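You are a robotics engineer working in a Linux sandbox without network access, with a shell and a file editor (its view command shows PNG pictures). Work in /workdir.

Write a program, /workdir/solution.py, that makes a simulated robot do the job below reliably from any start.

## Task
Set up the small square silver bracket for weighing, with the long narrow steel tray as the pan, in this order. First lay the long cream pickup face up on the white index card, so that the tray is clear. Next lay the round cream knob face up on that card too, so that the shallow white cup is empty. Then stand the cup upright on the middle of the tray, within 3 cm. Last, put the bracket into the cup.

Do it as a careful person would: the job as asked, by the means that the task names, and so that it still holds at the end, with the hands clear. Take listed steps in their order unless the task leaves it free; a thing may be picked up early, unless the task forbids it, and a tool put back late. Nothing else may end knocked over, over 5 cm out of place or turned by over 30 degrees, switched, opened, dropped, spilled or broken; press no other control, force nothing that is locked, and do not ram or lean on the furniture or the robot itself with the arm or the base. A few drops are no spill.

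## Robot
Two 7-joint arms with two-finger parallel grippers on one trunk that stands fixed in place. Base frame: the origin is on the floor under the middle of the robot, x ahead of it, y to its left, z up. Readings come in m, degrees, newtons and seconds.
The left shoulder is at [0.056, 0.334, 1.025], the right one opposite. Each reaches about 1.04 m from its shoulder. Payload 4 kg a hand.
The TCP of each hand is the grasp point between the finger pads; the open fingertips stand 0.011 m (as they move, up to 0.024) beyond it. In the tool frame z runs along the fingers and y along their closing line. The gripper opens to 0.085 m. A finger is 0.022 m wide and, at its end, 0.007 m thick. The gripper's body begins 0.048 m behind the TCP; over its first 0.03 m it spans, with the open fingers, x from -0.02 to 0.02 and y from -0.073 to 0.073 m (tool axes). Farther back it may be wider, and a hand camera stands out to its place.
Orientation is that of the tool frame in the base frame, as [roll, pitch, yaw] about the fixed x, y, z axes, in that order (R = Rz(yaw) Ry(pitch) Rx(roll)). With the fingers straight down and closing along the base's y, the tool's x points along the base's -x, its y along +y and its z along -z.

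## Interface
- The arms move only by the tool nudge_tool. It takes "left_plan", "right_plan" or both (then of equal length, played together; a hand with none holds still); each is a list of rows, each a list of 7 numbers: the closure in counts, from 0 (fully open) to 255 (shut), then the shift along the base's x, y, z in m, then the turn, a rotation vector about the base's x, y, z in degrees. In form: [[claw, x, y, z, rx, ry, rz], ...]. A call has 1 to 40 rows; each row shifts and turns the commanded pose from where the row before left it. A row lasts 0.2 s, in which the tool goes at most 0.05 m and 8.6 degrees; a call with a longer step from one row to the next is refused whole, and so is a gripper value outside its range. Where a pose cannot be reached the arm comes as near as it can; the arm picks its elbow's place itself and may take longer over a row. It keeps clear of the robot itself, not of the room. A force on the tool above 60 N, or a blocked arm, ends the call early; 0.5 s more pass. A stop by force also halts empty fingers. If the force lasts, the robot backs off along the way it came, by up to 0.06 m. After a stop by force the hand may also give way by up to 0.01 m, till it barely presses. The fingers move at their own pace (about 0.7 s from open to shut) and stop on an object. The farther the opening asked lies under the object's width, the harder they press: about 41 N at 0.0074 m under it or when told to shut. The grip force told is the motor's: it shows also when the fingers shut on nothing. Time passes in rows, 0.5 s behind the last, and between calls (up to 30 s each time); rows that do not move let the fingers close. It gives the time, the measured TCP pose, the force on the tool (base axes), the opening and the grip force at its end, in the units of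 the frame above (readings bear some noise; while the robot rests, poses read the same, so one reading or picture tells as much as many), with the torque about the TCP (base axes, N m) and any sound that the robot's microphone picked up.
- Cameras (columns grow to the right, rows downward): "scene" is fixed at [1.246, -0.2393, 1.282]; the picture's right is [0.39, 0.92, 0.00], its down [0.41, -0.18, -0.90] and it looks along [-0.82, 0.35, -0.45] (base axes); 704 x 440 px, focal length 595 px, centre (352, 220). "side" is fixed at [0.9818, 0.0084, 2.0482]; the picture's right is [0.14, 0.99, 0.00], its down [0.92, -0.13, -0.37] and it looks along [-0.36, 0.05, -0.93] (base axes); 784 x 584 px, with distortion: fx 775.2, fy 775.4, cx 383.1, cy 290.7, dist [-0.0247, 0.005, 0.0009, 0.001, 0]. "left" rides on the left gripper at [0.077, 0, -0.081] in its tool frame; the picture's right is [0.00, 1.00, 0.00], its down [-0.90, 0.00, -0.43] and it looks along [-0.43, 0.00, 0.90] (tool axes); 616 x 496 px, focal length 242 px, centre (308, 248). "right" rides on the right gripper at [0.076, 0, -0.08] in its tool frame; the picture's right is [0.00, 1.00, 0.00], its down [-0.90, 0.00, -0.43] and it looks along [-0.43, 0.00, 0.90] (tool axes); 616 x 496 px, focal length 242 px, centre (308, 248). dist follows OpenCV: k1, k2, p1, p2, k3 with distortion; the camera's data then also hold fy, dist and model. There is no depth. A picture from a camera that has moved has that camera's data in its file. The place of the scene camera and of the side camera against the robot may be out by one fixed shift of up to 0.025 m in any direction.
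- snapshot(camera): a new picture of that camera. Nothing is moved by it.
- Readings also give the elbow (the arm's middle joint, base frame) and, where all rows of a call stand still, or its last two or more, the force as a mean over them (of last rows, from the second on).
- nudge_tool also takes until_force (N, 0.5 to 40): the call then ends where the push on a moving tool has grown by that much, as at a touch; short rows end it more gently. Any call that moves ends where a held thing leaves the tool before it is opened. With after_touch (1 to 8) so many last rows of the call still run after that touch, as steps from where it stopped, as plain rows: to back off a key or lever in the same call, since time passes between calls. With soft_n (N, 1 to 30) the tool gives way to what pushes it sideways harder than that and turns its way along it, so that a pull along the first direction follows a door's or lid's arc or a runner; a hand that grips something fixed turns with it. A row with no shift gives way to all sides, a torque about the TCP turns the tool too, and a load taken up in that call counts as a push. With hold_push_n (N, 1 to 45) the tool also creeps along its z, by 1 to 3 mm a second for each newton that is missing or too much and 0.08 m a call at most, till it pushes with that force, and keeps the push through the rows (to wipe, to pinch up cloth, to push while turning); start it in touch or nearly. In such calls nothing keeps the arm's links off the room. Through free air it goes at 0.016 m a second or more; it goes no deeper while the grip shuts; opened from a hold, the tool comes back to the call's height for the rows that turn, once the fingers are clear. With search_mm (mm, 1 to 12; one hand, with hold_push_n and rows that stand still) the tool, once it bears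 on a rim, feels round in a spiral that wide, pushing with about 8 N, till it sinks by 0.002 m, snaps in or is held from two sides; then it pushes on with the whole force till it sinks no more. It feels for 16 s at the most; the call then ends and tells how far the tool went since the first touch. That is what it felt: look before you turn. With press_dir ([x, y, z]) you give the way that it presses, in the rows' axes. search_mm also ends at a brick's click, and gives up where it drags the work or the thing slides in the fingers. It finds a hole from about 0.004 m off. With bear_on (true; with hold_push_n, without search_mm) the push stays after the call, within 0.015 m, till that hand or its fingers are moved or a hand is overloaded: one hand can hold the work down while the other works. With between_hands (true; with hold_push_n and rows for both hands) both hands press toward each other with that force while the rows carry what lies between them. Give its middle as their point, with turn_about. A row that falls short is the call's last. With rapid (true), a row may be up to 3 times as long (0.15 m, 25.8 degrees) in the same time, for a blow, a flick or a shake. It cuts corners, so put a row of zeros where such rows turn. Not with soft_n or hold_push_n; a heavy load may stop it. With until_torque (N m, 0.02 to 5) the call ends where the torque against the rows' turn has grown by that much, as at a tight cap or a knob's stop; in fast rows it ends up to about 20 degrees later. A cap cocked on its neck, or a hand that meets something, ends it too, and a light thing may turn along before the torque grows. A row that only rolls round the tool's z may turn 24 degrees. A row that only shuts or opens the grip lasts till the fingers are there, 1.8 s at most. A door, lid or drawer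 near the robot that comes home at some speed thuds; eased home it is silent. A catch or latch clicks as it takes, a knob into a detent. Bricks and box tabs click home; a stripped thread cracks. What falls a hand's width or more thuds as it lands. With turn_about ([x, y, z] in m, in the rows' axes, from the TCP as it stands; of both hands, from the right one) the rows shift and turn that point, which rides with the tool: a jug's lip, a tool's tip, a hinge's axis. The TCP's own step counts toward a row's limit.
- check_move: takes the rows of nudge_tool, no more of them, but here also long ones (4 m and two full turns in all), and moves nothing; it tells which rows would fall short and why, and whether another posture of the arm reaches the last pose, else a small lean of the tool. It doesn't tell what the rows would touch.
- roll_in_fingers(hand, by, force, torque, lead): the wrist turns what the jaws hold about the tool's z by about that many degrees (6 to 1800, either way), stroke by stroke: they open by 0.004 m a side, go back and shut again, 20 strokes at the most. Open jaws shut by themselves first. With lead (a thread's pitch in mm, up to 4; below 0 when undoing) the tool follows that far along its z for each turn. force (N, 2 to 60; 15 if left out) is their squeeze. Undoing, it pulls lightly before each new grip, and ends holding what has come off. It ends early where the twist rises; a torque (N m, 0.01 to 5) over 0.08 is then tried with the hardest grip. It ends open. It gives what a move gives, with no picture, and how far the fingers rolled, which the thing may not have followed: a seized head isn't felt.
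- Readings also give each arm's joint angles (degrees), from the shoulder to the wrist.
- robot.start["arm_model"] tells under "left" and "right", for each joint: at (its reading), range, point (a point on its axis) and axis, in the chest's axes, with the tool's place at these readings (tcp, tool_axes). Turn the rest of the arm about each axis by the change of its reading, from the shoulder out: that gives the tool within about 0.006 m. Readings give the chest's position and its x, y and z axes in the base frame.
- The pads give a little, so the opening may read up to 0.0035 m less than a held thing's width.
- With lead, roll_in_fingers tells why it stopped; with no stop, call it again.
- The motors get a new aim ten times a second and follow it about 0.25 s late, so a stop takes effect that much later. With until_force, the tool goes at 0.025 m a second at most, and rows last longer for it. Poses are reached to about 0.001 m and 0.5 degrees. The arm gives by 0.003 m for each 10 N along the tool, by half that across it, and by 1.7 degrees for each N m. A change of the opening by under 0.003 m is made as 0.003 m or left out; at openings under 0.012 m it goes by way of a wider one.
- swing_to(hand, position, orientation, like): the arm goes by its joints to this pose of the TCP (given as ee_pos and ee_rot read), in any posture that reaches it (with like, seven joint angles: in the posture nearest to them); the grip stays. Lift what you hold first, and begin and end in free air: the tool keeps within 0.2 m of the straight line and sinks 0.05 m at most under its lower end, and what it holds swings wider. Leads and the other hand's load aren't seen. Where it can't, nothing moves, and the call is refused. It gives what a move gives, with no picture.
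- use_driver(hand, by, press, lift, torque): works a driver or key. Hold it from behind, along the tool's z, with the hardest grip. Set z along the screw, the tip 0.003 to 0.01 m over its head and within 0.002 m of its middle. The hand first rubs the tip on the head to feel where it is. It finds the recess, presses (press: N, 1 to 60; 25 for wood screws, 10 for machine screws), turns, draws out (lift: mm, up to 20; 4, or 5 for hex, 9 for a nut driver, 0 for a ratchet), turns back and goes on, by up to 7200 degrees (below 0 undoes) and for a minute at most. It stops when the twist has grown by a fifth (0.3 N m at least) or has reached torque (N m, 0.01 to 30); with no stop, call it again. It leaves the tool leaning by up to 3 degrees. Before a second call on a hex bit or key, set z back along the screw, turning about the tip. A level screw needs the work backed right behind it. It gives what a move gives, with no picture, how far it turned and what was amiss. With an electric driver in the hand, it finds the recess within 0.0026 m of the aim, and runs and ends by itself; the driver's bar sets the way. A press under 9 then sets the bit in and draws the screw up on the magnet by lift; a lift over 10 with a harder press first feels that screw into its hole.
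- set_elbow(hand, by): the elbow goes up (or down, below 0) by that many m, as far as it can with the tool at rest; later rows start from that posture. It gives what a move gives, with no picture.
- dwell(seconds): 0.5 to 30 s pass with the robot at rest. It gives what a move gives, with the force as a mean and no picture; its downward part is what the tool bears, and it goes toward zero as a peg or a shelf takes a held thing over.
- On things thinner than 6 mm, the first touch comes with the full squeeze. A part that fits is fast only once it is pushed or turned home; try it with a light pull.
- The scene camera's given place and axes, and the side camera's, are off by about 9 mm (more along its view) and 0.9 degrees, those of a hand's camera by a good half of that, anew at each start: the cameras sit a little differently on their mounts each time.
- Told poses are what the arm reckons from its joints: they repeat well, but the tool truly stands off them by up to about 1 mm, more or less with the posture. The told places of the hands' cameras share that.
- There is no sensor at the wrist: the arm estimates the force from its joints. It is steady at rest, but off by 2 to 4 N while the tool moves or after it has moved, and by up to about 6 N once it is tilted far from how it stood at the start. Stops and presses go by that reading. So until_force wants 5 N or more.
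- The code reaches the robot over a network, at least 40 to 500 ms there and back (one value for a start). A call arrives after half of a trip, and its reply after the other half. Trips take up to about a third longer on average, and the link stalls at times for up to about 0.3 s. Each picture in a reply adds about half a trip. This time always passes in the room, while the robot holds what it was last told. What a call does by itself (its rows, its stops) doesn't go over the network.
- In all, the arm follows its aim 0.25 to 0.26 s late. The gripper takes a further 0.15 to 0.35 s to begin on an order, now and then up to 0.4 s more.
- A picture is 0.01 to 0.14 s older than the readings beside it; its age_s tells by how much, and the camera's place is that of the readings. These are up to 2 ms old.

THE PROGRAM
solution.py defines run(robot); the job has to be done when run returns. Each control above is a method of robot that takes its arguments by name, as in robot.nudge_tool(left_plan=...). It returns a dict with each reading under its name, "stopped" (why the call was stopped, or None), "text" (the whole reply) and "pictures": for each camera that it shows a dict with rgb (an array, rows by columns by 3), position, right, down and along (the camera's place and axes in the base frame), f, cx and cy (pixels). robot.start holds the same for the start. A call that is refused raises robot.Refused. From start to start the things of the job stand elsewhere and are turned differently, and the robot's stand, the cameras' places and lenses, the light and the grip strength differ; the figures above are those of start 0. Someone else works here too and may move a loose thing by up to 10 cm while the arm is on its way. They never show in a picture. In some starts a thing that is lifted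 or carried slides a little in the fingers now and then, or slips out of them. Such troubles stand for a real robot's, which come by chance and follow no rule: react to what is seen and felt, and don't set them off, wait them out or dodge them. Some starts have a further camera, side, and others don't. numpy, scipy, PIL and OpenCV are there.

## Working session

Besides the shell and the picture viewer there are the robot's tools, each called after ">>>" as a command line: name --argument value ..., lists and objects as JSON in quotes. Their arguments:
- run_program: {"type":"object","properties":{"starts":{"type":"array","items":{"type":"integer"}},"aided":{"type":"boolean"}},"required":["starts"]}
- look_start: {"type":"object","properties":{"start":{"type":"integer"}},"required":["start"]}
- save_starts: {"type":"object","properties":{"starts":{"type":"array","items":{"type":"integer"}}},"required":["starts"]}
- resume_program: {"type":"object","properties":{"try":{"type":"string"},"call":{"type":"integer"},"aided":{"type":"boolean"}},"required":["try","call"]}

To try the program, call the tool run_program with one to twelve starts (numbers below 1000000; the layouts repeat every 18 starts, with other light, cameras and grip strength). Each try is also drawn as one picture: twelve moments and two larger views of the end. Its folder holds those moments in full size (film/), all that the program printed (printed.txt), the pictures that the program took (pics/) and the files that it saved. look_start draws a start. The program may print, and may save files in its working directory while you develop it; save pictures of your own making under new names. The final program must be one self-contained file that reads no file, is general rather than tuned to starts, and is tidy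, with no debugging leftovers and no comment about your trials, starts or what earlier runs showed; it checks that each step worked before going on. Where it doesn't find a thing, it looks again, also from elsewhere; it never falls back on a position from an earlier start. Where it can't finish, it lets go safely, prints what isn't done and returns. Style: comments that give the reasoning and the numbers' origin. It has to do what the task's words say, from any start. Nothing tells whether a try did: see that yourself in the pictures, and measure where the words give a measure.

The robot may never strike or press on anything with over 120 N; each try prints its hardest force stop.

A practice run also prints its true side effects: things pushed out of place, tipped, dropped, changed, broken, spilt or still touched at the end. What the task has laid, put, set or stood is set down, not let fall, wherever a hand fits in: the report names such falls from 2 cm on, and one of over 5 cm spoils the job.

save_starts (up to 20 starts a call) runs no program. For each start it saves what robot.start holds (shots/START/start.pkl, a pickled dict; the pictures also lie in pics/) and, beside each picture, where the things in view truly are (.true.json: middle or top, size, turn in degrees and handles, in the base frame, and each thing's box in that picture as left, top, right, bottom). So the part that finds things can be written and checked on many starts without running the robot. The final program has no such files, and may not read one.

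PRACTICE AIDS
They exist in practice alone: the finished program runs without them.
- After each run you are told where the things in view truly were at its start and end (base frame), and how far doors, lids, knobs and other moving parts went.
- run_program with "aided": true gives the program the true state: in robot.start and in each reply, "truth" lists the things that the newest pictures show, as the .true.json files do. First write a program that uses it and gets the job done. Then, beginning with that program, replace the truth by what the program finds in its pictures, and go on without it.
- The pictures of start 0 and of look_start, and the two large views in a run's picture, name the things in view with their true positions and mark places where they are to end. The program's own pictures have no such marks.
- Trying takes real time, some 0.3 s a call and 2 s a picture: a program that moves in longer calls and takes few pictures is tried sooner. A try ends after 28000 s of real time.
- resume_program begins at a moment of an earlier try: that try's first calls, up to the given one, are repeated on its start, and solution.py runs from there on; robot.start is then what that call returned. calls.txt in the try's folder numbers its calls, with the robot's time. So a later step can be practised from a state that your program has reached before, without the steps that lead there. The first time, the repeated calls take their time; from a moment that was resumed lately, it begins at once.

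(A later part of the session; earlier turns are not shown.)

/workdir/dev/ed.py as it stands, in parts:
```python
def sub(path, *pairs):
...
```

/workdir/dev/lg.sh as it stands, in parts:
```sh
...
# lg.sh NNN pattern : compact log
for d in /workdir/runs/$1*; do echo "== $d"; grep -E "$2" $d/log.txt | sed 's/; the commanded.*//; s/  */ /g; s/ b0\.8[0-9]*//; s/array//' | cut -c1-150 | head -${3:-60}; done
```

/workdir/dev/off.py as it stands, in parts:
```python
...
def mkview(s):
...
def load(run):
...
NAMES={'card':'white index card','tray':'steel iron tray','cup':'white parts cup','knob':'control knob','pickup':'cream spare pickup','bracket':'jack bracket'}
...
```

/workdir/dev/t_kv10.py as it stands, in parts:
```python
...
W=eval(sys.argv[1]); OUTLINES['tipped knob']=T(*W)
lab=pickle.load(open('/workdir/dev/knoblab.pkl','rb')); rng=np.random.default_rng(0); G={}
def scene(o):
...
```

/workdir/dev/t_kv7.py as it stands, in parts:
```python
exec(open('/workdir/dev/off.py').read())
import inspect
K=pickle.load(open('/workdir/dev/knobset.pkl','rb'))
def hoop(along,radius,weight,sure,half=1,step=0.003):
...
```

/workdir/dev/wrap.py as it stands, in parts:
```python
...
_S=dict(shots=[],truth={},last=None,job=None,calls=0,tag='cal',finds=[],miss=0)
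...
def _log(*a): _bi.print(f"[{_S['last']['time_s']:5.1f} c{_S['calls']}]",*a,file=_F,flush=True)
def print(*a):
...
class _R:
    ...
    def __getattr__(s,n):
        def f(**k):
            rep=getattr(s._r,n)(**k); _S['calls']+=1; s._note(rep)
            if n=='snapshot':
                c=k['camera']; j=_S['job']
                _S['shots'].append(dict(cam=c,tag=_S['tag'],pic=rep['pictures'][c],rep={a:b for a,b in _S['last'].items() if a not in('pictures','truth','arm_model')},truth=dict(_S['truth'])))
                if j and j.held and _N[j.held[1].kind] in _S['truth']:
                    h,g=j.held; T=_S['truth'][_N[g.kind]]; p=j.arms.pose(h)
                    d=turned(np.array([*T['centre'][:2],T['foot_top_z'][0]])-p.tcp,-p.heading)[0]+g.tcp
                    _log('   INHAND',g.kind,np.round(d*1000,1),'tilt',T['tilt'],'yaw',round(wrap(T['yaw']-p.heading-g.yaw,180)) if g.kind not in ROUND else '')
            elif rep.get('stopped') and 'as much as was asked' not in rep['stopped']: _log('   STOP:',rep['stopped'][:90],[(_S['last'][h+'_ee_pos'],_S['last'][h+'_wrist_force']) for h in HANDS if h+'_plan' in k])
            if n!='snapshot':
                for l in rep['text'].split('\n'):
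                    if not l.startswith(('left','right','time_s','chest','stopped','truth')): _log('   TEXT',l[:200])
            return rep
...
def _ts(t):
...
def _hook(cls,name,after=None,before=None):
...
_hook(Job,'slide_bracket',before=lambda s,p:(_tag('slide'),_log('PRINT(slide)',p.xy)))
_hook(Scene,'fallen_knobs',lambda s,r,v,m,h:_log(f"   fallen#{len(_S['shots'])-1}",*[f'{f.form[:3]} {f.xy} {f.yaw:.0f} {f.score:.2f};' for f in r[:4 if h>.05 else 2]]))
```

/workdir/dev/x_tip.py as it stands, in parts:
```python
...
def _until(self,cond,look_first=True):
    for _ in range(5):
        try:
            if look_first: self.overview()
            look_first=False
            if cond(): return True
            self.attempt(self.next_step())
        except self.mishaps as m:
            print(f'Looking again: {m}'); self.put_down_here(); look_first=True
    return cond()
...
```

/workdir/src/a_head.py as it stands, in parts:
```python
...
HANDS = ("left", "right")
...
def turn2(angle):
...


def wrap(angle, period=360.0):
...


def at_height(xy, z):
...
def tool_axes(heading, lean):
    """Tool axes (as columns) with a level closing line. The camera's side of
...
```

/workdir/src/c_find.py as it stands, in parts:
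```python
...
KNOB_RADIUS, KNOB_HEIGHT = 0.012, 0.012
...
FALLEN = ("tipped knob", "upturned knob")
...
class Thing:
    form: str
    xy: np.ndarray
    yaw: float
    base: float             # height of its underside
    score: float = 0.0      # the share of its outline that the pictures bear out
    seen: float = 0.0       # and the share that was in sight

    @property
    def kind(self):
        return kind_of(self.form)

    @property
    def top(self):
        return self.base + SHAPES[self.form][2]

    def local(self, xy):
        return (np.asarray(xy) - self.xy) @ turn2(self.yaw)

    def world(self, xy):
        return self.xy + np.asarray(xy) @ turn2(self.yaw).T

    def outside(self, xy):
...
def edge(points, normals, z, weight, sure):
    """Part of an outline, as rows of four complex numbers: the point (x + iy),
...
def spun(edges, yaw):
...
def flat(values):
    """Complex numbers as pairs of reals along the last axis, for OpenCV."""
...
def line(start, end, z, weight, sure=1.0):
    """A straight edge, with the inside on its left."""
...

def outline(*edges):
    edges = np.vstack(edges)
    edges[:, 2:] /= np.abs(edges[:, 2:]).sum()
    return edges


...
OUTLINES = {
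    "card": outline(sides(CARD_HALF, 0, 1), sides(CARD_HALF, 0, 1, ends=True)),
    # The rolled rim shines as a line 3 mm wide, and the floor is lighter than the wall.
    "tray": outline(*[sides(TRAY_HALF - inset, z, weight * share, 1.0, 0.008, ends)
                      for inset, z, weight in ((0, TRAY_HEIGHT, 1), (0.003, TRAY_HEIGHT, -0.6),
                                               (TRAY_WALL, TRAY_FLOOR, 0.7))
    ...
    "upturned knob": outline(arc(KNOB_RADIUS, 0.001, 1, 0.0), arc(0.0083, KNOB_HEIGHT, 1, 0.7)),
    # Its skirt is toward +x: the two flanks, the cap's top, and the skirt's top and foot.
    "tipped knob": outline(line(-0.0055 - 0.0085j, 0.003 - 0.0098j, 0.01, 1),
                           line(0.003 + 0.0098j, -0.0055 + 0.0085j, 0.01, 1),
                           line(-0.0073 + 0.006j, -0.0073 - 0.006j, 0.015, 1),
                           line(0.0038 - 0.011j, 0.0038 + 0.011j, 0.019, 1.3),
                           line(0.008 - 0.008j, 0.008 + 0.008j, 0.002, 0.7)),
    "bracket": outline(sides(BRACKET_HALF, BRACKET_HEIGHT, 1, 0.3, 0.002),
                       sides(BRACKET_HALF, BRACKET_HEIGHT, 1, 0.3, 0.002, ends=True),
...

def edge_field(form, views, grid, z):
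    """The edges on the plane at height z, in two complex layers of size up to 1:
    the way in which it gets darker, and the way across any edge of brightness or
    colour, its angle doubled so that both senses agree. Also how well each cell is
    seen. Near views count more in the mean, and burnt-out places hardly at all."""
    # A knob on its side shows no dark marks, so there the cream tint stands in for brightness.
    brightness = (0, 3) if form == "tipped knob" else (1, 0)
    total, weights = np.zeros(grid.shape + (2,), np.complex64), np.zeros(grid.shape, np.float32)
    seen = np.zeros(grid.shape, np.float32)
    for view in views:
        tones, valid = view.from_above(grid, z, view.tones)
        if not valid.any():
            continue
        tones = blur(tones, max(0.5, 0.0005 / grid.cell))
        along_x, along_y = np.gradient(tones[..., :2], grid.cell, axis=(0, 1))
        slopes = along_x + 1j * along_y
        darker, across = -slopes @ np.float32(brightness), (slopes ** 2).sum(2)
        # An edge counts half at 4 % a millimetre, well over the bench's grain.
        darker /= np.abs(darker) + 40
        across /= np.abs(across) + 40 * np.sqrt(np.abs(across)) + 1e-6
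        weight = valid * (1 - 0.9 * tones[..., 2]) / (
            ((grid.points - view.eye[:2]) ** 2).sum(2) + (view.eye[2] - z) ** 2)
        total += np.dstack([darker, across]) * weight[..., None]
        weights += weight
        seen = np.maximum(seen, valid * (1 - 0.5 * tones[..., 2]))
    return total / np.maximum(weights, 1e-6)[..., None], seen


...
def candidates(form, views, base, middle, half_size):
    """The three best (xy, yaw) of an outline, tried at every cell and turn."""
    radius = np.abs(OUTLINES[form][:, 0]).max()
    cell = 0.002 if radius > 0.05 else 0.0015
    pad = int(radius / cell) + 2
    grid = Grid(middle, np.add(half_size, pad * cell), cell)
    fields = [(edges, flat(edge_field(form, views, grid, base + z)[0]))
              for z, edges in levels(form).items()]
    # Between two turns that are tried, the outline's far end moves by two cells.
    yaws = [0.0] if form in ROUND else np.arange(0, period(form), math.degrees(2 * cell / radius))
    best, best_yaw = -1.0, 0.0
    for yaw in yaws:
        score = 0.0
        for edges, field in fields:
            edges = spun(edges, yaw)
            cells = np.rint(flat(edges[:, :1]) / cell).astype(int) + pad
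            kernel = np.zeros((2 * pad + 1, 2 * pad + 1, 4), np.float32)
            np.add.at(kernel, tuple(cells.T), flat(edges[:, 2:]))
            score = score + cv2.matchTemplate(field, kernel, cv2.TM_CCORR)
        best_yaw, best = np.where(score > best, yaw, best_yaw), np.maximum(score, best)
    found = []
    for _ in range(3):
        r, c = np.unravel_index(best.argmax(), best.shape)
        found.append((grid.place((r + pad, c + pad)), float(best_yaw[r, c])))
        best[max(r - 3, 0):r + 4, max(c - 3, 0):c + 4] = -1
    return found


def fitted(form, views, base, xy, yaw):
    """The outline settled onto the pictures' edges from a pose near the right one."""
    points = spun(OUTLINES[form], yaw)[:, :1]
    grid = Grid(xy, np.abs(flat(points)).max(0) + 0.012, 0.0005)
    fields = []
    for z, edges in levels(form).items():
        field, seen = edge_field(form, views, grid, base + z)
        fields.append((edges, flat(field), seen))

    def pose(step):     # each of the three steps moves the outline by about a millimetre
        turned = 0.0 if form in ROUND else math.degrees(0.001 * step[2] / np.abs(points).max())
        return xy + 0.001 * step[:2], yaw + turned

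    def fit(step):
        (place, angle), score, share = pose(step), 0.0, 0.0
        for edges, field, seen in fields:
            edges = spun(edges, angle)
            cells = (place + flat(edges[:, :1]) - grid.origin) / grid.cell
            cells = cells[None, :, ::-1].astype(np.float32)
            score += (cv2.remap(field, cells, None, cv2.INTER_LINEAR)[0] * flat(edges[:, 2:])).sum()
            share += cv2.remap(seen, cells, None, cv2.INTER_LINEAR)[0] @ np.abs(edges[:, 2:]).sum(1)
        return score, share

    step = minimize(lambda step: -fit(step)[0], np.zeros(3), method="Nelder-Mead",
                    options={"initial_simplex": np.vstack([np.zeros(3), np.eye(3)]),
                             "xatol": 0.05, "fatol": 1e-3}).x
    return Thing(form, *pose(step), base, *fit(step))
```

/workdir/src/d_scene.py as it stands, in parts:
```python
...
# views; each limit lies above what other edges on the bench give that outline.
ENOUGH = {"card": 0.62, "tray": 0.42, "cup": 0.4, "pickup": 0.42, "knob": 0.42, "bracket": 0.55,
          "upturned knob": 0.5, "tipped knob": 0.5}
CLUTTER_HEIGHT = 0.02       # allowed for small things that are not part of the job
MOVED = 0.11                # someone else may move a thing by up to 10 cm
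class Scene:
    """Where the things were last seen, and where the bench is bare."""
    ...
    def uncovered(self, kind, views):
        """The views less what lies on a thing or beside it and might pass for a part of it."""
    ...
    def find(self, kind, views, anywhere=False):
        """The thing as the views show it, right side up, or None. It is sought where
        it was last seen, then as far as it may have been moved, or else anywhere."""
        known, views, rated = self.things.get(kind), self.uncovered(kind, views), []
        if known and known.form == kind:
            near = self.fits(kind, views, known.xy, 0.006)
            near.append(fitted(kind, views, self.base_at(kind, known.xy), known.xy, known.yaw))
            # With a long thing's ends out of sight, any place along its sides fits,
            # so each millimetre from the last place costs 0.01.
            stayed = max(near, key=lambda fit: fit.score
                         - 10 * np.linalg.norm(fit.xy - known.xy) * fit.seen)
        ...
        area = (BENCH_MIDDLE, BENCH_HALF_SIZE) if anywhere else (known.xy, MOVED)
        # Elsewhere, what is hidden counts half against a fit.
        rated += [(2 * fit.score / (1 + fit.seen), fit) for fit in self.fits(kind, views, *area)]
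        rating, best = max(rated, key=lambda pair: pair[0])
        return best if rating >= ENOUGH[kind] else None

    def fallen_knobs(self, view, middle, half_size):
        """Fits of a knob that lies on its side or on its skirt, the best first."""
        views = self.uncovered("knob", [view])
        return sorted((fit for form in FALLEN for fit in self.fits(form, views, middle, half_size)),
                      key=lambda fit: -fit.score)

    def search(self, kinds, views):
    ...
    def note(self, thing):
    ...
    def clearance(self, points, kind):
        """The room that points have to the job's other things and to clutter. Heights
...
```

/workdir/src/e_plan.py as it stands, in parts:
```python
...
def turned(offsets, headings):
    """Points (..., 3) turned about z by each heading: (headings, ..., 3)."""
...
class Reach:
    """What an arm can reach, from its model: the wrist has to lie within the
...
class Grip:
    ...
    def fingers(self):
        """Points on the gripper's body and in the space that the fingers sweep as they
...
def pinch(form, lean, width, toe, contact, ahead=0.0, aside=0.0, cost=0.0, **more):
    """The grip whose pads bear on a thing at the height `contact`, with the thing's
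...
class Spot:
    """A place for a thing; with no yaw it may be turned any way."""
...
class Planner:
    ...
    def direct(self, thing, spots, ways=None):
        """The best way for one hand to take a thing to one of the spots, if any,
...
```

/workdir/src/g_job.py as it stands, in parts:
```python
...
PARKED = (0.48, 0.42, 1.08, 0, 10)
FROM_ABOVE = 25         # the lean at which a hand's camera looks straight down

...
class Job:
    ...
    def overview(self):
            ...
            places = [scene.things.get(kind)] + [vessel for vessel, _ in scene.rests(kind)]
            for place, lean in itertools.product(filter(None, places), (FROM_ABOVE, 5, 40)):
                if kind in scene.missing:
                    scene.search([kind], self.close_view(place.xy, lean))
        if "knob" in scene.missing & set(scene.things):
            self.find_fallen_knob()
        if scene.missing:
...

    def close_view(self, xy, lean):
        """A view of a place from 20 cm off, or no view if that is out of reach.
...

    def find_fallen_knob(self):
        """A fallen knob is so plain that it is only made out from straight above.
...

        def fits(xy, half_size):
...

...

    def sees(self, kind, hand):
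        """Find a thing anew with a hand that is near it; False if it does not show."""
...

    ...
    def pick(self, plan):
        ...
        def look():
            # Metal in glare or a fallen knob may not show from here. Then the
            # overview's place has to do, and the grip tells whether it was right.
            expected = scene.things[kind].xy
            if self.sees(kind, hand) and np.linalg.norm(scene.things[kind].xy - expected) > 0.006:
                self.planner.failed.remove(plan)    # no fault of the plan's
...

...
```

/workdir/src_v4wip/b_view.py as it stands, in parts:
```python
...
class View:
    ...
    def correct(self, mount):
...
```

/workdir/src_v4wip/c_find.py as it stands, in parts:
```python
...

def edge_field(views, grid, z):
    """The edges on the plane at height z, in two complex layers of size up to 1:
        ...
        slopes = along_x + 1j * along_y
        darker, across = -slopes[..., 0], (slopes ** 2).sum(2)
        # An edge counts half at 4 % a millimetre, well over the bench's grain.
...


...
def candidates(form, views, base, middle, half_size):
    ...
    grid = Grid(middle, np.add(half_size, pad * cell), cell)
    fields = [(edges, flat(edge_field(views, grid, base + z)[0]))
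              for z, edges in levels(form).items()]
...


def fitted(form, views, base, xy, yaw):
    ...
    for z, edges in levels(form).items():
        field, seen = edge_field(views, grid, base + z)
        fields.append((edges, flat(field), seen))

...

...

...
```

```bash
cd /workdir && cat dev/ed.py && cp -r src src_v4wip2 && python3 - <<'EOF'
exec(open('/workdir/dev/ed.py').read())
sub('src/c_find.py',
('''def outline(*edges):''','''def hoop(along, radius, weight, sure=0.0, lower=False):
    """The upper or lower half of a circle around the axis of a knob on its side.
    That axis rises by 14 degrees toward the skirt, at +x, and is 10 mm up midway.
    Heights are rounded to 3 mm, so that few planes have to be drawn."""
    sin, cos = math.sin(math.radians(14)), math.cos(math.radians(14))
    angles = np.radians(np.linspace(-84, 84, 12) + 180 * lower)
    up, aside = np.cos(angles), np.sin(angles)
    normals = -up + 1j * sin * aside
    return edge(along * cos - radius * (sin * up - 1j * aside), normals / abs(normals),
                3 * np.round((0.01 + along * sin + radius * cos * up) / 3, 3), weight, sure)


def outline(*edges):'''),
('''    # Its skirt is toward +x: the two flanks, the cap's top, and the skirt's top and foot.
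    "tipped knob": outline(line(-0.0055 - 0.0085j, 0.003 - 0.0098j, 0.01, 1),
                           line(0.003 + 0.0098j, -0.0055 + 0.0085j, 0.01, 1),
                           line(-0.0073 + 0.006j, -0.0073 - 0.006j, 0.015, 1),
                           line(0.0038 - 0.011j, 0.0038 + 0.011j, 0.019, 1.3),
                           line(0.008 - 0.008j, 0.008 + 0.008j, 0.002, 0.7)),
''','''    # Its two flanks, the cap, the skirt's back, the dark hollow and the skirt's foot.
    "tipped knob": outline(line(-0.0058 - 0.0085j, 0.0035 - 0.0098j, 0.009, 1, 0.0),
                           line(0.0035 + 0.0098j, -0.0058 + 0.0085j, 0.009, 1, 0.0),
                           hoop(-0.006, 0.0083, 1), hoop(0.0042, KNOB_RADIUS, 1),
                           hoop(0.006, 0.0095, -1, 1.0), hoop(0.006, KNOB_RADIUS, 0.6, lower=True)),
'''),
('def edge_field(form, views, grid, z):','def edge_field(views, grid, z):'),
('''    # A knob on its side shows no dark marks, so there the cream tint stands in for brightness.
    brightness = (0, 3) if form == "tipped knob" else (1, 0)
''',''),
('-slopes @ np.float32(brightness)','-slopes[..., 0]'),
('edge_field(form, views, grid, base + z)[0]','edge_field(views, grid, base + z)[0]'),
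('field, seen = edge_field(form, views, grid, base + z)','field, seen = edge_field(views, grid, base + z)'),
('''    @property
    def top(self):''','''    @property
    def rating(self):
        """The score, with what is out of sight counting only half against it."""
        return 2 * self.score / (1 + self.seen)

    @property
    def top(self):'''))
sub('src/d_scene.py',
('''"knob": 0.42, "bracket": 0.55,
          "upturned knob": 0.5, "tipped knob": 0.5}''','''"knob": 0.55, "bracket": 0.55,
          "upturned knob": 0.62, "tipped knob": 0.38}'''),
('''        # Elsewhere, what is hidden counts half against a fit.
        rated += [(2 * fit.score / (1 + fit.seen), fit) for fit in self.fits(kind, views, *area)]
''','''        rated += [(fit.rating, fit) for fit in self.fits(kind, views, *area)]
'''),
('''    def fallen_knobs(self, view, middle, half_size):
        """Fits of a knob that lies on its side or on its skirt, the best first."""
        views = self.uncovered("knob", [view])
        return sorted((fit for form in FALLEN for fit in self.fits(form, views, middle, half_size)),
                      key=lambda fit: -fit.score)
''','''    def likeliest_knob(self, views, middle):
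        """The best fit around a place of the knob, whichever way up it lies."""
        views = self.uncovered("knob", views)
        return max((fit for form in ("knob",) + FALLEN
                    for fit in self.fits(form, views, middle, MOVED)),
                   key=lambda fit: fit.rating / ENOUGH[fit.form])
'''))
s=open('src/g_job.py').read()
a=s.index('    def find_fallen_knob'); b=s.index('    def sees(')
s=s[:a]+'''    def inspect_knob(self):
        """Seen aslant, a knob on its side may pass for an upright one or not show
        at all. So look down on it, and once more if it turns out to lie elsewhere."""
        xy = self.scene.things["knob"].xy
        for _ in range(3):
            knob = self.scene.likeliest_knob(
                [view for lean in CLOSE_LEANS for view in self.close_view(xy, lean)], xy)
            off, xy = np.linalg.norm(knob.xy - xy), knob.xy
            if off < 0.02:
                break
        if knob.rating >= ENOUGH[knob.form]:
            self.scene.note(knob)

'''+s[b:]
open('src/g_job.py','w').write(s)
sub('src/g_job.py',
("FROM_ABOVE = 25         # the lean at which a hand's camera looks straight down","CLOSE_LEANS = (25, 10, 40)      # at 25 degrees a hand's camera looks straight down"),
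("(FROM_ABOVE, 5, 40)","CLOSE_LEANS"),
('''        if "knob" in scene.missing & set(scene.things):
            self.find_fallen_knob()''','''        if "knob" in scene.things:
            self.inspect_knob()'''),
('''            # Metal in glare or a fallen knob may not show from here. Then the
            # overview's place has to do, and the grip tells whether it was right.
            expected = scene.things[kind].xy
            if self.sees(kind, hand) and np.linalg.norm(scene.things[kind].xy - expected) > 0.006:''',
'''            # Metal in glare or a fallen knob can't be made out from here. Then the
            # overview's place has to do, and the grip tells whether it was right.
            expected = scene.things[kind].xy
            if (grip.form not in FALLEN and self.sees(kind, hand)
                    and np.linalg.norm(scene.things[kind].xy - expected) > 0.006):'''))
s=open('dev/wrap.py').read()
s=s[:s.index("_hook(Scene,'fallen_knobs'")]+'''_hook(Scene,'likeliest_knob',lambda s,r,v,m:_log(f"   PRINT(knob)#{len(_S['shots'])-1}/{len(v)}",_ts(r)))
'''
open('dev/wrap.py','w').write(s)
EOF
cat > dev/t_kv11.py <<'EOF'
exec(open('/workdir/dev/off.py').read())
K=pickle.load(open('/workdir/dev/knobset.pkl','rb'))
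lab=pickle.load(open('/workdir/dev/knoblab.pkl','rb')); rng=np.random.default_rng(0); G={}
if len(sys.argv)>1: exec(open('/workdir/src/c_find.py').read().replace(*sys.argv[1:3]))
def prep(o):
    if 'v' not in o: o['v']=mkview(o['s']); o['v'].correct(o['m'])
    return o['v']
def scene(o):
    S=Scene(); S.bench=o['z']
    for k,nm in NAMES.items():
        t=o['s']['truth'].get(nm)
        if t: S.things[k]=Thing(k,np.array(t['centre'][:2]),t['yaw']+(90 if t['size'][1]>t['size'][0]*1.2 else 0),t['foot_top_z'][0]-.8+o['z'])
    return S
for n,o in enumerate(K):
    if o['D']>0.19: G.setdefault((o['run'],o['tilt']//30,*np.round(o['p'],2)),[]).append((n,o))
for k,L in G.items():
    if len(L)<2: continue
    print(k[0][-13:],L[0][1]['tilt'],end=' ')
    for t in range(1 if len(L)<5 else 4 if L[0][0] in(59,99,111,128) else 1):
        sel=[L[i] for i in rng.choice(len(L),min(3,len(L)),replace=False)]; o=sel[0][1]; p=o['p']; S=scene(o); t0=time.time()
        f=S.likeliest_knob([prep(o) for n,o in sel],p[:2]+rng.uniform(-.04,.04,2))
        print(','.join(str(n) for n,o in sel),f"{f.form[:3]} {f.rating:.2f} e{np.linalg.norm(f.xy-p[:2])*1000:.0f} y{wrap(f.yaw-lab.get(sel[0][0],0)):.0f}",end=' | ')
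    print(f'{time.time()-t0:.1f}s')
EOF
(python3 dev/t_kv11.py > /tmp/a.txt &  python3 dev/t_kv11.py "cell = 0.002 if radius > 0.05 else 0.0015" "cell = 0.002 if radius > 0.05 else 0.001 if form=='tipped knob' else 0.0015" > /tmp/b.txt; wait); cat /tmp/a.txt; echo; cat /tmp/b.txt
```

```text
def sub(path, *pairs):
    path='/workdir/'+path; s=open(path).read()
    for a,b in pairs:
        assert s.count(a)==1,(path,a,s.count(a))
        s=s.replace(a,b)
    open(path,'w').write(s)
def between(path,a,b):
    s=open('/workdir/'+path).read(); i=s.index(a); return s[i:s.index(b,i)]
027_start3001 76 7,5,6 tip 0.33 e47 y107 | 1.6s
027_start3003 0 10,12 kno 0.81 e2 y0 | 2.0s
027_start3003 180 16,18,17 upt 0.78 e0 y0 | 2.2s
027_start3005 0 20,19 kno 0.82 e2 y0 | 2.0s
027_start3005 76 23,26,25 tip 0.42 e1 y0 | 2.3s
029_start4000 0 31,30 kno 0.87 e2 y0 | 1.7s
029_start4000 76 32,34,33 tip 0.68 e1 y-0 | 1.8s
029_start4002 0 35,37 kno 0.82 e1 y0 | 2.3s
029_start4002 76 43,44,45 tip 0.64 e2 y0 | 1.3s
036_start4000 0 49,50 kno 0.87 e2 y0 | 1.8s
036_start4000 76 55,53,52 tip 0.66 e2 y2 | 1.3s
036_start4000 76 60,64,61 tip 0.41 e1 y-1 | 61,60,66 tip 0.42 e1 y-1 | 66,64,61 tip 0.39 e24 y-110 | 63,64,60 tip 0.38 e1 y1 | 1.7s
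036_start4000 76 80,79,68 tip 0.71 e1 y0 | 1.2s
036_start4002 0 86,88 kno 0.76 e0 y0 | 2.1s
036_start4002 76 94,96,92 tip 0.68 e1 y1 | 1.2s
036_start4002 76 101,102,104 tip 0.47 e1 y-1 | 103,105,104 tip 0.48 e2 y3 | 101,103,104 tip 0.45 e2 y2 | 101,100,104 tip 0.48 e1 y1 | 1.2s
036_start4002 76 111,116,118 tip 0.47 e1 y1 | 116,111,118 tip 0.47 e1 y-1 | 117,113,114 tip 0.49 e1 y-0 | 111,113,118 tip 0.46 e1 y0 | 1.9s
036_start4007 76 136,139,129 tip 0.38 e2 y-2 | 139,137,136 tip 0.39 e2 y0 | 139,131,137 tip 0.41 e2 y-0 | 137,130,133 tip 0.43 e2 y1 | 1.5s

027_start3001 76 7,5,6 tip 0.37 e1 y-1 | 3.2s
027_start3003 0 10,12 kno 0.81 e2 y0 | 4.0s
027_start3003 180 16,18,17 upt 0.78 e0 y0 | 4.7s
027_start3005 0 20,19 kno 0.82 e2 y0 | 4.5s
027_start3005 76 23,26,25 tip 0.42 e1 y-0 | 4.7s
029_start4000 0 31,30 kno 0.87 e2 y0 | 3.6s
029_start4000 76 32,34,33 tip 0.68 e1 y-0 | 3.3s
029_start4002 0 35,37 kno 0.82 e1 y0 | 4.2s
029_start4002 76 43,44,45 tip 0.64 e2 y0 | 2.5s
036_start4000 0 49,50 kno 0.87 e2 y0 | 3.3s
036_start4000 76 55,53,52 tip 0.66 e2 y2 | 2.5s
036_start4000 76 60,64,61 tip 0.41 e1 y-1 | 61,60,66 tip 0.42 e1 y-1 | 66,64,61 tip 0.39 e24 y-110 | 63,64,60 tip 0.38 e1 y1 | 3.1s
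036_start4000 76 80,79,68 tip 0.71 e1 y0 | 2.5s
036_start4002 0 86,88 kno 0.76 e0 y0 | 4.2s
036_start4002 76 94,96,92 tip 0.68 e1 y1 | 2.4s
036_start4002 76 101,102,104 tip 0.47 e1 y-1 | 103,105,104 tip 0.48 e2 y3 | 101,103,104 tip 0.45 e2 y2 | 101,100,104 tip 0.48 e1 y1 | 2.4s
036_start4002 76 111,116,118 tip 0.47 e1 y0 | 116,111,118 tip 0.47 e1 y-1 | 117,113,114 tip 0.49 e1 y-1 | 111,113,118 tip 0.46 e1 y0 | 3.9s
036_start4007 76 136,139,129 tip 0.39 e2 y2 | 139,137,136 tip 0.39 e2 y0 | 139,131,137 tip 0.41 e2 y0 | 137,130,133 tip 0.43 e2 y1 | 3.0s
```

```bash
cd /workdir && python3 - <<'EOF'
exec(open('/workdir/dev/ed.py').read())
sub('src/c_find.py',("    cell = 0.002 if radius > 0.05 else 0.0015\n","    cell = 0.001 if form in FALLEN else 0.0015 if radius < 0.05 else 0.002\n"))
EOF
python3 dev/build.py dev x_tip
```

```text
(no output)
```

>>> run_program --starts '[4000,4002,4007,3001]' --aided true

```text
start 4000: the program ran to its end; ended at 929 s after 512 calls; force stops 0; side effects: knob tipped; picture: runs/037_start4000/film.png
truly, at the start (base frame, m): cream spare pickup middle [0.605, 0.067, 0.811], turned 117.0 degrees; white index card middle [0.605, -0.19, 0.8], turned -90.0 degrees; control knob middle [0.625, 0.33, 0.81], turned -90.0 degrees; white parts cup middle [0.625, 0.33, 0.815], turned -90.0 degrees; steel iron tray top [0.605, 0.08, 0.804], turned -90.0 degrees; jack bracket middle [0.65, -0.29, 0.802], turned -114.0 degrees; steel iron tray middle [0.605, 0.08, 0.806], turned -90.0 degrees; nine volt battery middle [0.705, -0.172, 0.808], turned -90.0 degrees
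truly, at the end (base frame, m): cream spare pickup middle [0.62, -0.182, 0.808], turned 90.0 degrees; white index card middle [0.605, -0.19, 0.8], turned -90.0 degrees; control knob middle [0.601, 0.291, 0.814], turned 28.0 degrees; white parts cup middle [0.612, 0.32, 0.815], turned -97.0 degrees; steel iron tray top [0.605, 0.08, 0.804], turned -90.0 degrees; jack bracket middle [0.593, -0.29, 0.802], turned -129.0 degrees; nine volt battery middle [0.705, -0.172, 0.808], turned -90.0 degrees
truly, parts that move: third tuning peg turns from 0 (shut) to 360 (open) degrees: 0 at the start, 0 to 0 on the way, 0 at the end; second tuning peg turns from 0 (shut) to 360 (open) degrees: 0 at the start, 0 to 0 on the way, 0 at the end; first tuning peg turns from 0 (shut) to 360 (open) degrees: 0 at the start, 0 to 0 on the way, 0 at the end; third string post turns from 0 (shut) to 360 (open) degrees: 0 at the start, 0 to 0 on the way, 0 at the end; second string post turns from 0 (shut) to 360 (open) degrees: 0 at the start, 0 to 0 on the way, 0 at the end; ink pad lid turns from 0 (shut) to 115 (open) degrees: -0 at the start, -0 to -0 on the way, -0 at the end; first string post turns from 0 (shut) to 360 (open) degrees: 0 at the start, 0 to 0 on the way, 0 at the end; fourth string post turns from 0 (shut) to 360 (open) degrees: -0 at the start, -0 to -0 on the way, -0 at the end

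start 4002: the program ran to its end; ended at 467 s after 227 calls; force stops 0; side effects: none; picture: runs/037_start4002/film.png
truly, at the start (base frame, m): cream spare pickup middle [0.649, 0.132, 0.811], turned 87.0 degrees; white index card middle [0.655, -0.24, 0.8], turned -90.0 degrees; control knob middle [0.675, 0.28, 0.81], turned -90.0 degrees; white parts cup middle [0.675, 0.28, 0.815], turned -90.0 degrees; steel iron tray top [0.655, 0.03, 0.804], turned -90.0 degrees; jack bracket middle [0.723, -0.275, 0.802], turned 116.0 degrees; steel iron tray middle [0.655, 0.03, 0.806], turned -90.0 degrees
truly, at the end (base frame, m): cream spare pickup middle [0.669, -0.232, 0.808], turned 89.0 degrees; white index card middle [0.655, -0.24, 0.8], turned -90.0 degrees; control knob middle [0.691, 0.274, 0.81], turned 21.0 degrees; white parts cup middle [0.675, 0.28, 0.815], turned -90.0 degrees; steel iron tray top [0.655, 0.03, 0.804], turned -90.0 degrees; jack bracket middle [0.723, -0.275, 0.802], turned 116.0 degrees; nine volt battery middle [0.755, -0.222, 0.808], turned -90.0 degrees
truly, parts that move: third tuning peg turns from 0 (shut) to 360 (open) degrees: 0 at the start, 0 to 0 on the way, 0 at the end; second tuning peg turns from 0 (shut) to 360 (open) degrees: 0 at the start, 0 to 0 on the way, 0 at the end; third string post turns from 0 (shut) to 360 (open) degrees: 0 at the start, 0 to 0 on the way, 0 at the end; second string post turns from 0 (shut) to 360 (open) degrees: 0 at the start, 0 to 0 on the way, 0 at the end; first tuning peg turns from 0 (shut) to 360 (open) degrees: 0 at the start, 0 to 0 on the way, 0 at the end; first string post turns from 0 (shut) to 360 (open) degrees: 0 at the start, 0 to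 0 on the way, 0 at the end; fourth string post turns from 0 (shut) to 360 (open) degrees: -0 at the start, -0 to -0 on the way, -0 at the end; fifth string post turns from 0 (shut) to 360 (open) degrees: -0 at the start, -0 to -0 on the way, -0 at the end

start 4007: the program ran to its end; ended at 725 s after 348 calls; force stops 0; side effects: none; picture: runs/037_start4007/film.png
truly, at the start (base frame, m): cream spare pickup middle [0.655, -0.05, 0.811], turned -90.0 degrees; white index card middle [0.655, -0.24, 0.8], turned -90.0 degrees; control knob middle [0.675, 0.28, 0.81], turned -90.0 degrees; white parts cup middle [0.675, 0.28, 0.815], turned -90.0 degrees; steel iron tray top [0.655, 0.03, 0.804], turned -90.0 degrees; jack bracket middle [0.815, -0.241, 0.802], turned -30.0 degrees; steel iron tray middle [0.655, 0.03, 0.806], turned -90.0 degrees; nine volt battery middle [0.755, -0.222, 0.808], turned -90.0 degrees
truly, at the end (base frame, m): cream spare pickup middle [0.666, -0.237, 0.808], turned -90.0 degrees; white index card middle [0.652, -0.245, 0.8], turned -90.0 degrees; control knob middle [0.678, 0.286, 0.81], turned 113.0 degrees; white parts cup middle [0.675, 0.28, 0.815], turned -90.0 degrees; steel iron tray top [0.655, 0.03, 0.804], turned -90.0 degrees; jack bracket middle [0.815, -0.241, 0.802], turned -30.0 degrees; nine volt battery middle [0.755, -0.222, 0.808], turned -90.0 degrees
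truly, parts that move: third tuning peg turns from 0 (shut) to 360 (open) degrees: 0 at the start, 0 to 0 on the way, 0 at the end; second tuning peg turns from 0 (shut) to 360 (open) degrees: 0 at the start, 0 to 0 on the way, 0 at the end; third string post turns from 0 (shut) to 360 (open) degrees: 0 at the start, 0 to 0 on the way, 0 at the end; first tuning peg turns from 0 (shut) to 360 (open) degrees: 0 at the start, 0 to 0 on the way, 0 at the end; second string post turns from 0 (shut) to 360 (open) degrees: 0 at the start, 0 to 0 on the way, 0 at the end; sixth string post turns from 0 (shut) to 360 (open) degrees: -0 at the start, -0 to -0 on the way, -0 at the end; sixth tuning peg turns from 0 (shut) to 360 (open) degrees: -0 at the start, -0 to -0 on the way, -0 at the end; ink pad lid turns from 0 (shut) to 115 (open) degrees: -0 at the start, -0 to -0 on the way, -0 at the end

start 3001: the program ran to its end; ended at 1100 s after 588 calls; force stops 0; side effects: knob tipped; picture: runs/037_start3001/film.png
truly, at the start (base frame, m): cream spare pickup middle [0.596, 0.119, 0.811], turned -81.0 degrees; white index card middle [0.605, -0.14, 0.8], turned -90.0 degrees; control knob middle [0.625, 0.38, 0.81], turned -90.0 degrees; white parts cup middle [0.625, 0.38, 0.815], turned -90.0 degrees; steel iron tray top [0.605, 0.13, 0.804], turned -90.0 degrees; jack bracket middle [0.768, 0.14, 0.802], turned 25.0 degrees; steel iron tray middle [0.605, 0.13, 0.806], turned -90.0 degrees
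truly, at the end (base frame, m): cream spare pickup middle [0.618, -0.131, 0.808], turned -90.0 degrees; white index card middle [0.604, -0.139, 0.8], turned -90.0 degrees; control knob middle [0.61, 0.397, 0.814], turned -141.0 degrees; white parts cup middle [0.628, 0.379, 0.815], turned -90.0 degrees; steel iron tray top [0.605, 0.13, 0.804], turned -90.0 degrees; jack bracket middle [0.768, 0.14, 0.802], turned 25.0 degrees; steel iron tray middle [0.605, 0.13, 0.806], turned -90.0 degrees
truly, parts that move: third tuning peg turns from 0 (shut) to 360 (open) degrees: 0 at the start, 0 to 0 on the way, 0 at the end; second tuning peg turns from 0 (shut) to 360 (open) degrees: 0 at the start, 0 to 0 on the way, 0 at the end; third string post turns from 0 (shut) to 360 (open) degrees: 0 at the start, 0 to 0 on the way, 0 at the end; second string post turns from 0 (shut) to 360 (open) degrees: 0 at the start, 0 to 0 on the way, 0 at the end; ink pad lid turns from 0 (shut) to 115 (open) degrees: -0 at the start, -0 to -0 on the way, -0 at the end; first tuning peg turns from 0 (shut) to 360 (open) degrees: 0 at the start, 0 to 0 on the way, 0 at the end; first string post turns from 0 (shut) to 360 (open) degrees: 0 at the start, 0 to 0 on the way, 0 at the end; sixth string post turns from 0 (shut) to 360 (open) degrees: -0 at the start, -0 to -0 on the way, -0 at the end
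```

```bash
cd /workdir && for d in runs/037*; do echo == $d; grep -E "PRINT[^(]|TEXT|Error" $d/log.txt | grep -v "not seen upright" | sed 's/; the commanded.*//; s/  */ /g; s/ b0\.8[0-9]*//; s/array//; s/PRINT //; s/^\[ *[0-9.]* /[/; s/seen[0-9.]* //; s/Looking again/LA/' | cut -c1-135 | head -34; done
```

```text
== runs/037_start3001
[c37] LA: the pickup has been moved
[c124] TIPPED bench [0.608, 0.553, 0.81] 76 found tipped knob [0.6079 0.5538] 141 sc0.64 | err [-0.1 0.8] dz3.6 yaw0 tilt76 set()
[c124] right left tipped knob lean 0 flip 55 h 141 -97 [ 0.579 -0.321] 3.3
[c136] RESULT bench True [0.579, -0.32, 0.806] 0
[c190] TIPPED card [0.576, -0.117, 0.81] 76 found tipped knob [ 0.5767 -0.1163] 211 sc0.49 | err [0.7 0.7] dz6.6 yaw0 tilt76 set()
[c190] right left tipped knob lean 0 flip 55 h -149 -7 [ 0.579 -0.321] 3.3
[c202] RESULT card True [0.579, -0.321, 0.806] 0
[c250] right right tipped knob lean 0 flip 60 h -43 5 [ 0.579 -0.291] 2.7
[c294] TIPPED over [0.584, -0.291, 0.806] 180 found upturned knob [ 0.5842 -0.2909] 0 sc0.77 | err [0.2 0.1] dz0.6 yaw0 tilt180 set()
[c294] right right upturned knob lean 55 flip -75 h -40 -2 [ 0.579 -0.351] 10.6
[c338] right right tipped knob lean 35 flip -55 h 0 5 [ 0.579 -0.291] 5.7
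[c349] RESULT over True [0.576, -0.291, 0.806] 0
[c375] TIPPED tray [0.616, 0.261, 0.81] 0 found knob [0.6157 0.2621] 0 sc0.79 | err [-0.3 1.1] dz0.6 yaw0 tilt0 set()
[c375] RESULT tray True [0.616, 0.261, 0.81] 0
[c438] TIPPED cup [0.606, 0.399, 0.814] 76 found tipped knob [0.6056 0.3996] 140 sc0.42 | err [-0.4 0.6] dz8.6 yaw0 tilt76 set()
[c438] right left tipped knob lean 0 flip 55 h 140 -97 [ 0.579 -0.321] 14.4
[c442] LA: the fingers met something on their way down to the knob
[c474] right left tipped knob lean 35 flip -55 h -41 17 [0.579 0.489] 16.9
[c478] LA: the fingers met something on their way down to the knob
[c510] right left tipped knob lean 0 flip 55 h 140 -7 [ 0.579 -0.321] 17.5
[c514] LA: the fingers met something on their way down to the knob
[c546] right left tipped knob lean 35 flip -55 h -44 17 [0.579 0.489] 19.9
[c550] LA: the fingers met something on their way down to the knob
[c582] right left tipped knob lean 0 flip 55 h 138 -97 [ 0.579 -0.321] 20.4
[c586] LA: the fingers met something on their way down to the knob
[c586] RESULT cup False [0.61, 0.397, 0.814] 76
[c588] Not done: lay the knob face up on the card; stand the cup on the middle of the tray; put the bracket into the cup
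== runs/037_start4000
[c110] TIPPED bench [0.638, 0.492, 0.81] 76 found tipped knob [0.6376 0.4935] 134 b0.7999 sc0.67 | err [-0.4 1.5] dz2.9 yaw0 tilt76 set
[c110] right left tipped knob lean 0 flip 55 h 134 10 [0.579 0.429] 4.5
[c121] RESULT bench True [0.579, 0.43, 0.806] 0
[c121] NO TIP card
[c166] right left tipped knob lean 0 flip 60 h -11 -5 [0.579 0.429] 2.7
[c208] TIPPED over [0.57, 0.428, 0.806] 180 found upturned knob [0.5704 0.429 ] 0 b0.7999 sc0.80 | err [0.4 1. ] dz-0.1 yaw0 tilt180 se
[c208] right right upturned knob lean 55 flip -75 h 56 -2 [ 0.579 -0.351] 10.2
[c254] right right tipped knob lean 35 flip -55 h -10 -8 [ 0.579 -0.411] 5.7
[c265] RESULT over True [0.58, -0.411, 0.806] 0
[c292] TIPPED tray [0.618, 0.16, 0.81] 0 found knob [0.6182 0.1608] 0 sc0.84 | err [0.2 0.8] dz-0.1 yaw0 tilt0 set()
[c292] RESULT tray True [0.618, 0.16, 0.81] 0
[c349] TIPPED cup [0.636, 0.35, 0.814] 76 found tipped knob [0.6364 0.3516] 116 sc0.48 | err [0.4 1.6] dz2.9 yaw0 tilt76 set()
[c349] right left tipped knob lean 0 flip 55 h 116 -5 [0.579 0.429] 14.2
[c353] LA: the fingers met something on their way down to the knob
[c385] right left tipped knob lean 35 flip -55 h -65 10 [0.579 0.429] 16.9
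[c391] LA: the knob is not squarely between the fingers
[c430] TEXT short left [0.4213 0.3442 0.8973] 1 40 at [0.429 0.3442 0.9003] 1 33 [-10.9, 8.5, -8.3, 144.9, -2.4, -6.2, 3.9]
[c430] LA: the left hand fell short of its pose
[c473] right right tipped knob lean 35 flip -55 h 81 -2 [ 0.579 -0.351] 16.7
[c475] TEXT short right [0.5938 0.2432 0.8939] 81 35 at [0.5687 0.0962 0.9346] 63 29 [175.5, -66.8, 92.2, 83.8, 75.2, 62.4, -17.6]
[c475] LA: the right hand fell short of its pose
[c506] right left tipped knob lean 0 flip 55 h -99 -5 [0.579 0.429] 17.0
[c510] LA: the fingers met something on their way down to the knob
[c510] RESULT cup False [0.601, 0.291, 0.814] 76
[c512] Not done: lay the knob face up on the card; stand the cup on the middle of the tray; put the bracket into the cup
== runs/037_start4002
[c94] TIPPED bench [0.671, 0.547, 0.81] 76 found tipped knob [0.6699 0.5457] 264 sc0.64 | err [-1.1 -1.3] dz3.3 yaw0 tilt76 set()
[c94] right left tipped knob lean 0 flip 55 h -96 3 [0.639 0.369] 5.5
[c105] RESULT bench True [0.64, 0.37, 0.806] 0
[c105] NO TIP card
[c114] TEXT short left [0.6248 0.4965 0.8301] -28 58 at [0.6259 0.4875 0.8322] -26 54 [-78.5, 81.4, -76.4, 108.0, -89.7, -20.8, 174.8]
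[c114] TIP TROUBLE the left hand fell short of its pose
[c150] TIPPED over [0.634, 0.484, 0.81] 76 found tipped knob [0.6337 0.4826] 153 sc0.65 | err [-0.3 -1.4] dz3.3 yaw0 tilt76 set()
[c150] right left tipped knob lean 35 flip -55 h -27 -54 [0.639 0.399] 8.2
[c161] RESULT over True [0.642, 0.4, 0.806] 0
[c187] TIPPED tray [0.662, 0.1, 0.81] 0 found knob [0.6609 0.0995] 0 sc0.83 | err [-1.1 -0.5] dz0.3 yaw0 tilt0 set()
[c187] RESULT tray True [0.662, 0.1, 0.81] 0
[c226] TIPPED cup [0.691, 0.274, 0.81] 0 found knob [0.6906 0.2728] 0 sc0.82 | err [-0.4 -1.2] dz0.3 yaw0 tilt0 set()
[c226] RESULT cup True [0.691, 0.274, 0.81] 0
[c227] Not done: lay the knob face up on the card; stand the cup on the middle of the tray; put the bracket into the cup
== runs/037_start4007
[c104] TIPPED bench [0.637, 0.487, 0.81] 76 found tipped knob [0.6362 0.4869] 185 sc0.67 | err [-0.8 -0.1] dz3.5 yaw0 tilt76 set()
[c104] right left tipped knob lean 35 flip -55 h 5 -54 [0.639 0.399] 6.1
[c115] RESULT bench True [0.641, 0.398, 0.806] 0
[c162] TIPPED card [0.63, -0.269, 0.81] 76 found tipped knob [ 0.6291 -0.2696] 175 sc0.48 | err [-0.9 -0.6] dz6.5 yaw0 tilt76 set()
[c162] right right tipped knob lean 35 flip -55 h -5 -64 [ 0.639 -0.381] 6.1
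[c173] RESULT card True [0.64, -0.381, 0.806] 0
[c219] right right tipped knob lean 0 flip 60 h 12 -4 [ 0.639 -0.381] 2.9
[c269] TIPPED over [0.65, -0.381, 0.81] 76 found tipped knob [ 0.649 -0.3818] 180 sc0.70 | err [-1. -0.8] dz6.5 yaw0 tilt76 set()
[c269] right right tipped knob lean 35 flip -55 h 0 -70 [ 0.639 -0.441] 8.2
[c280] RESULT over True [0.639, -0.441, 0.806] 0
[c307] TIPPED tray [0.659, -0.002, 0.81] 0 found knob [ 0.6585 -0.0022] 0 sc0.79 | err [-0.5 -0.2] dz0.5 yaw0 tilt0 set()
[c307] RESULT tray True [0.659, -0.002, 0.81] 0
[c347] TIPPED cup [0.678, 0.286, 0.81] 0 found knob [0.6772 0.2866] 0 sc0.74 | err [-0.8 0.6] dz0.5 yaw0 tilt0 set()
[c347] RESULT cup True [0.678, 0.286, 0.81] 0
[c348] Not done: lay the knob face up on the card; stand the cup on the middle of the tray; put the bracket into the cup
```

```bash
cd /workdir && cat > dev/t_tipcup.py <<'EOF'
exec(open('/workdir/dev/off.py').read())
st=pickle.load(open('/workdir/shots/4000/start.pkl' if os.path.exists('/workdir/shots/4000') else '/workdir/shots/0/start.pkl','rb'))
R={h:Reach(st,h) for h in HANDS}; r=R['left']; print(r.length,r.hand_length,r.shoulder,st['arm_model']['left']['range'])
for tcp,h,l in(((0.429,0.3442,0.9003),1,33),((0.579-.075,0.429,0.86),10,55)): print(np.linalg.norm(np.array(tcp)-r.hand_length*tool_axes(h,l)[:,2]-r.shoulder))
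S=Scene(); S.bench=.8; S.off_clutter=np.ones(S.grid.shape); P=Planner(S,R)
cup=Thing('cup',np.array([.65,.33]),0,.8); S.things['cup']=cup
def test(form,ways,label):
    out=[]
    for rel in range(0,181,20):
        ok=0
        for pos in range(0,360,45):
            yaw=pos+rel; way=turn2(pos)[:,0]
            E=flat(spun(OUTLINES[form],yaw)[:,:1]); d=max(d for d in np.arange(0,.04,.0005) if np.linalg.norm(E+d*way,axis=1).max()<.0425)
            t=Thing(form,cup.xy+d*way,yaw,.804)
            p=P.direct(t,[Spot(np.array([.6,.15]),.8),Spot(np.array([.6,.45]),.8)],ways)
            if p:
                room=S.clearance(at_height(t.xy,t.base)+turned(p.grip.fingers(),p.pick_heading)[0],'knob')[0].min(); ok+=room>0.001
        out.append(ok)
    print(label,out)
test('knob',None,'upright'); test('upturned knob',None,'upturned'); test('tipped knob',None,'now')
A=[pinch('tipped knob',l,.024,.003,.011,ahead=a,gap=.004,yaw=0) for l in range(0,36,10) for a in(0,.005)]+[pinch('tipped knob',l,.024,.003,.011,ahead=-a,gap=.004,yaw=180) for l in range(0,36,10) for a in(0,.005)]
B=[pinch('tipped knob',l,.0145,.003,.011,ahead=a,gap=.004,yaw=y) for l in range(0,36,10) for a in(0,.007,-.007) for y in(90,270)]
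test('tipped knob',A,'ahead'); test('tipped knob',B,'axis'); test('tipped knob',A+B,'both')
EOF
time python3 dev/t_tipcup.py
```

```text
0.7353482220240386 0.30950161550466904 [0.06 0.33 1.02] [[-175.0, 175.0], [-126.0, 126.0], [-175.0, 175.0], [2.0, 145.0], [-175.0, 175.0], [-117.0, 117.0], [-175.0, 175.0]]
0.24476725178011657
0.2047405475219441
upright [np.int64(5), np.int64(5), np.int64(5), np.int64(5), np.int64(5), np.int64(5), np.int64(5), np.int64(5), np.int64(5), np.int64(5)]
upturned [np.int64(0), np.int64(0), np.int64(0), np.int64(0), np.int64(0), np.int64(0), np.int64(0), np.int64(0), np.int64(0), np.int64(0)]
now [np.int64(0), np.int64(0), np.int64(0), np.int64(0), np.int64(0), np.int64(0), np.int64(0), np.int64(0), np.int64(0), np.int64(0)]
ahead [np.int64(0), np.int64(0), np.int64(0), np.int64(0), np.int64(0), np.int64(0), np.int64(0), np.int64(0), np.int64(0), np.int64(0)]
axis [np.int64(0), np.int64(0), np.int64(0), np.int64(0), np.int64(0), np.int64(0), np.int64(0), np.int64(0), np.int64(0), np.int64(0)]
both [np.int64(0), np.int64(0), np.int64(0), np.int64(0), np.int64(0), np.int64(0), np.int64(0), np.int64(0), np.int64(0), np.int64(0)]
real	0m12.892s
user	0m12.973s
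sys	0m0.052s
```

```bash
cd /workdir && python3 - <<'EOF'
s=open('dev/t_tipcup.py').read()
s=s[:s.index("test('knob'")].replace('print(label,out)','print(label,list(map(int,out)))').replace('ok+=room>0.001','ok+=room>0.0005')+'''
for toe in (.007,.009):
    A=[pinch('tipped knob',l,.024,toe,.012,ahead=a,gap=.004,yaw=0) for l in range(0,36,10) for a in(0,.005)]+[pinch('tipped knob',l,.024,toe,.012,ahead=-a,gap=.004,yaw=180) for l in range(0,36,10) for a in(0,.005)]
    B=[pinch('tipped knob',l,.0145,toe,.012,ahead=a,gap=.004,yaw=y) for l in range(0,36,10) for a in(0,.007,-.007) for y in(90,270)]
    test('tipped knob',A,'ahead'); test('tipped knob',B,'axis'); test('tipped knob',A+B,'both')
    C=[pinch('upturned knob',l,.018,toe-.002,.009,ahead=a,gap=.004) for l in range(0,36,10) for a in(0,.005,-.005)]
    test('upturned knob',C,'upt')
'''
open('dev/t_tipcup2.py','w').write(s)
EOF
time python3 dev/t_tipcup2.py | tail -8
```

```text
ahead [8, 0, 0, 0, 0, 0, 0, 0, 0, 8]
axis [0, 0, 0, 0, 8, 8, 0, 0, 0, 0]
both [6, 0, 0, 0, 8, 5, 0, 0, 0, 6]
upt [0, 0, 0, 0, 0, 0, 0, 0, 0, 0]
ahead [8, 0, 0, 0, 0, 0, 0, 0, 0, 8]
axis [0, 0, 0, 0, 8, 8, 0, 0, 0, 0]
both [6, 0, 0, 0, 8, 8, 0, 0, 0, 6]
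upt [8, 8, 8, 8, 8, 8, 8, 8, 8, 8]
real	0m6.891s
user	0m7.006s
sys	0m0.028s
```

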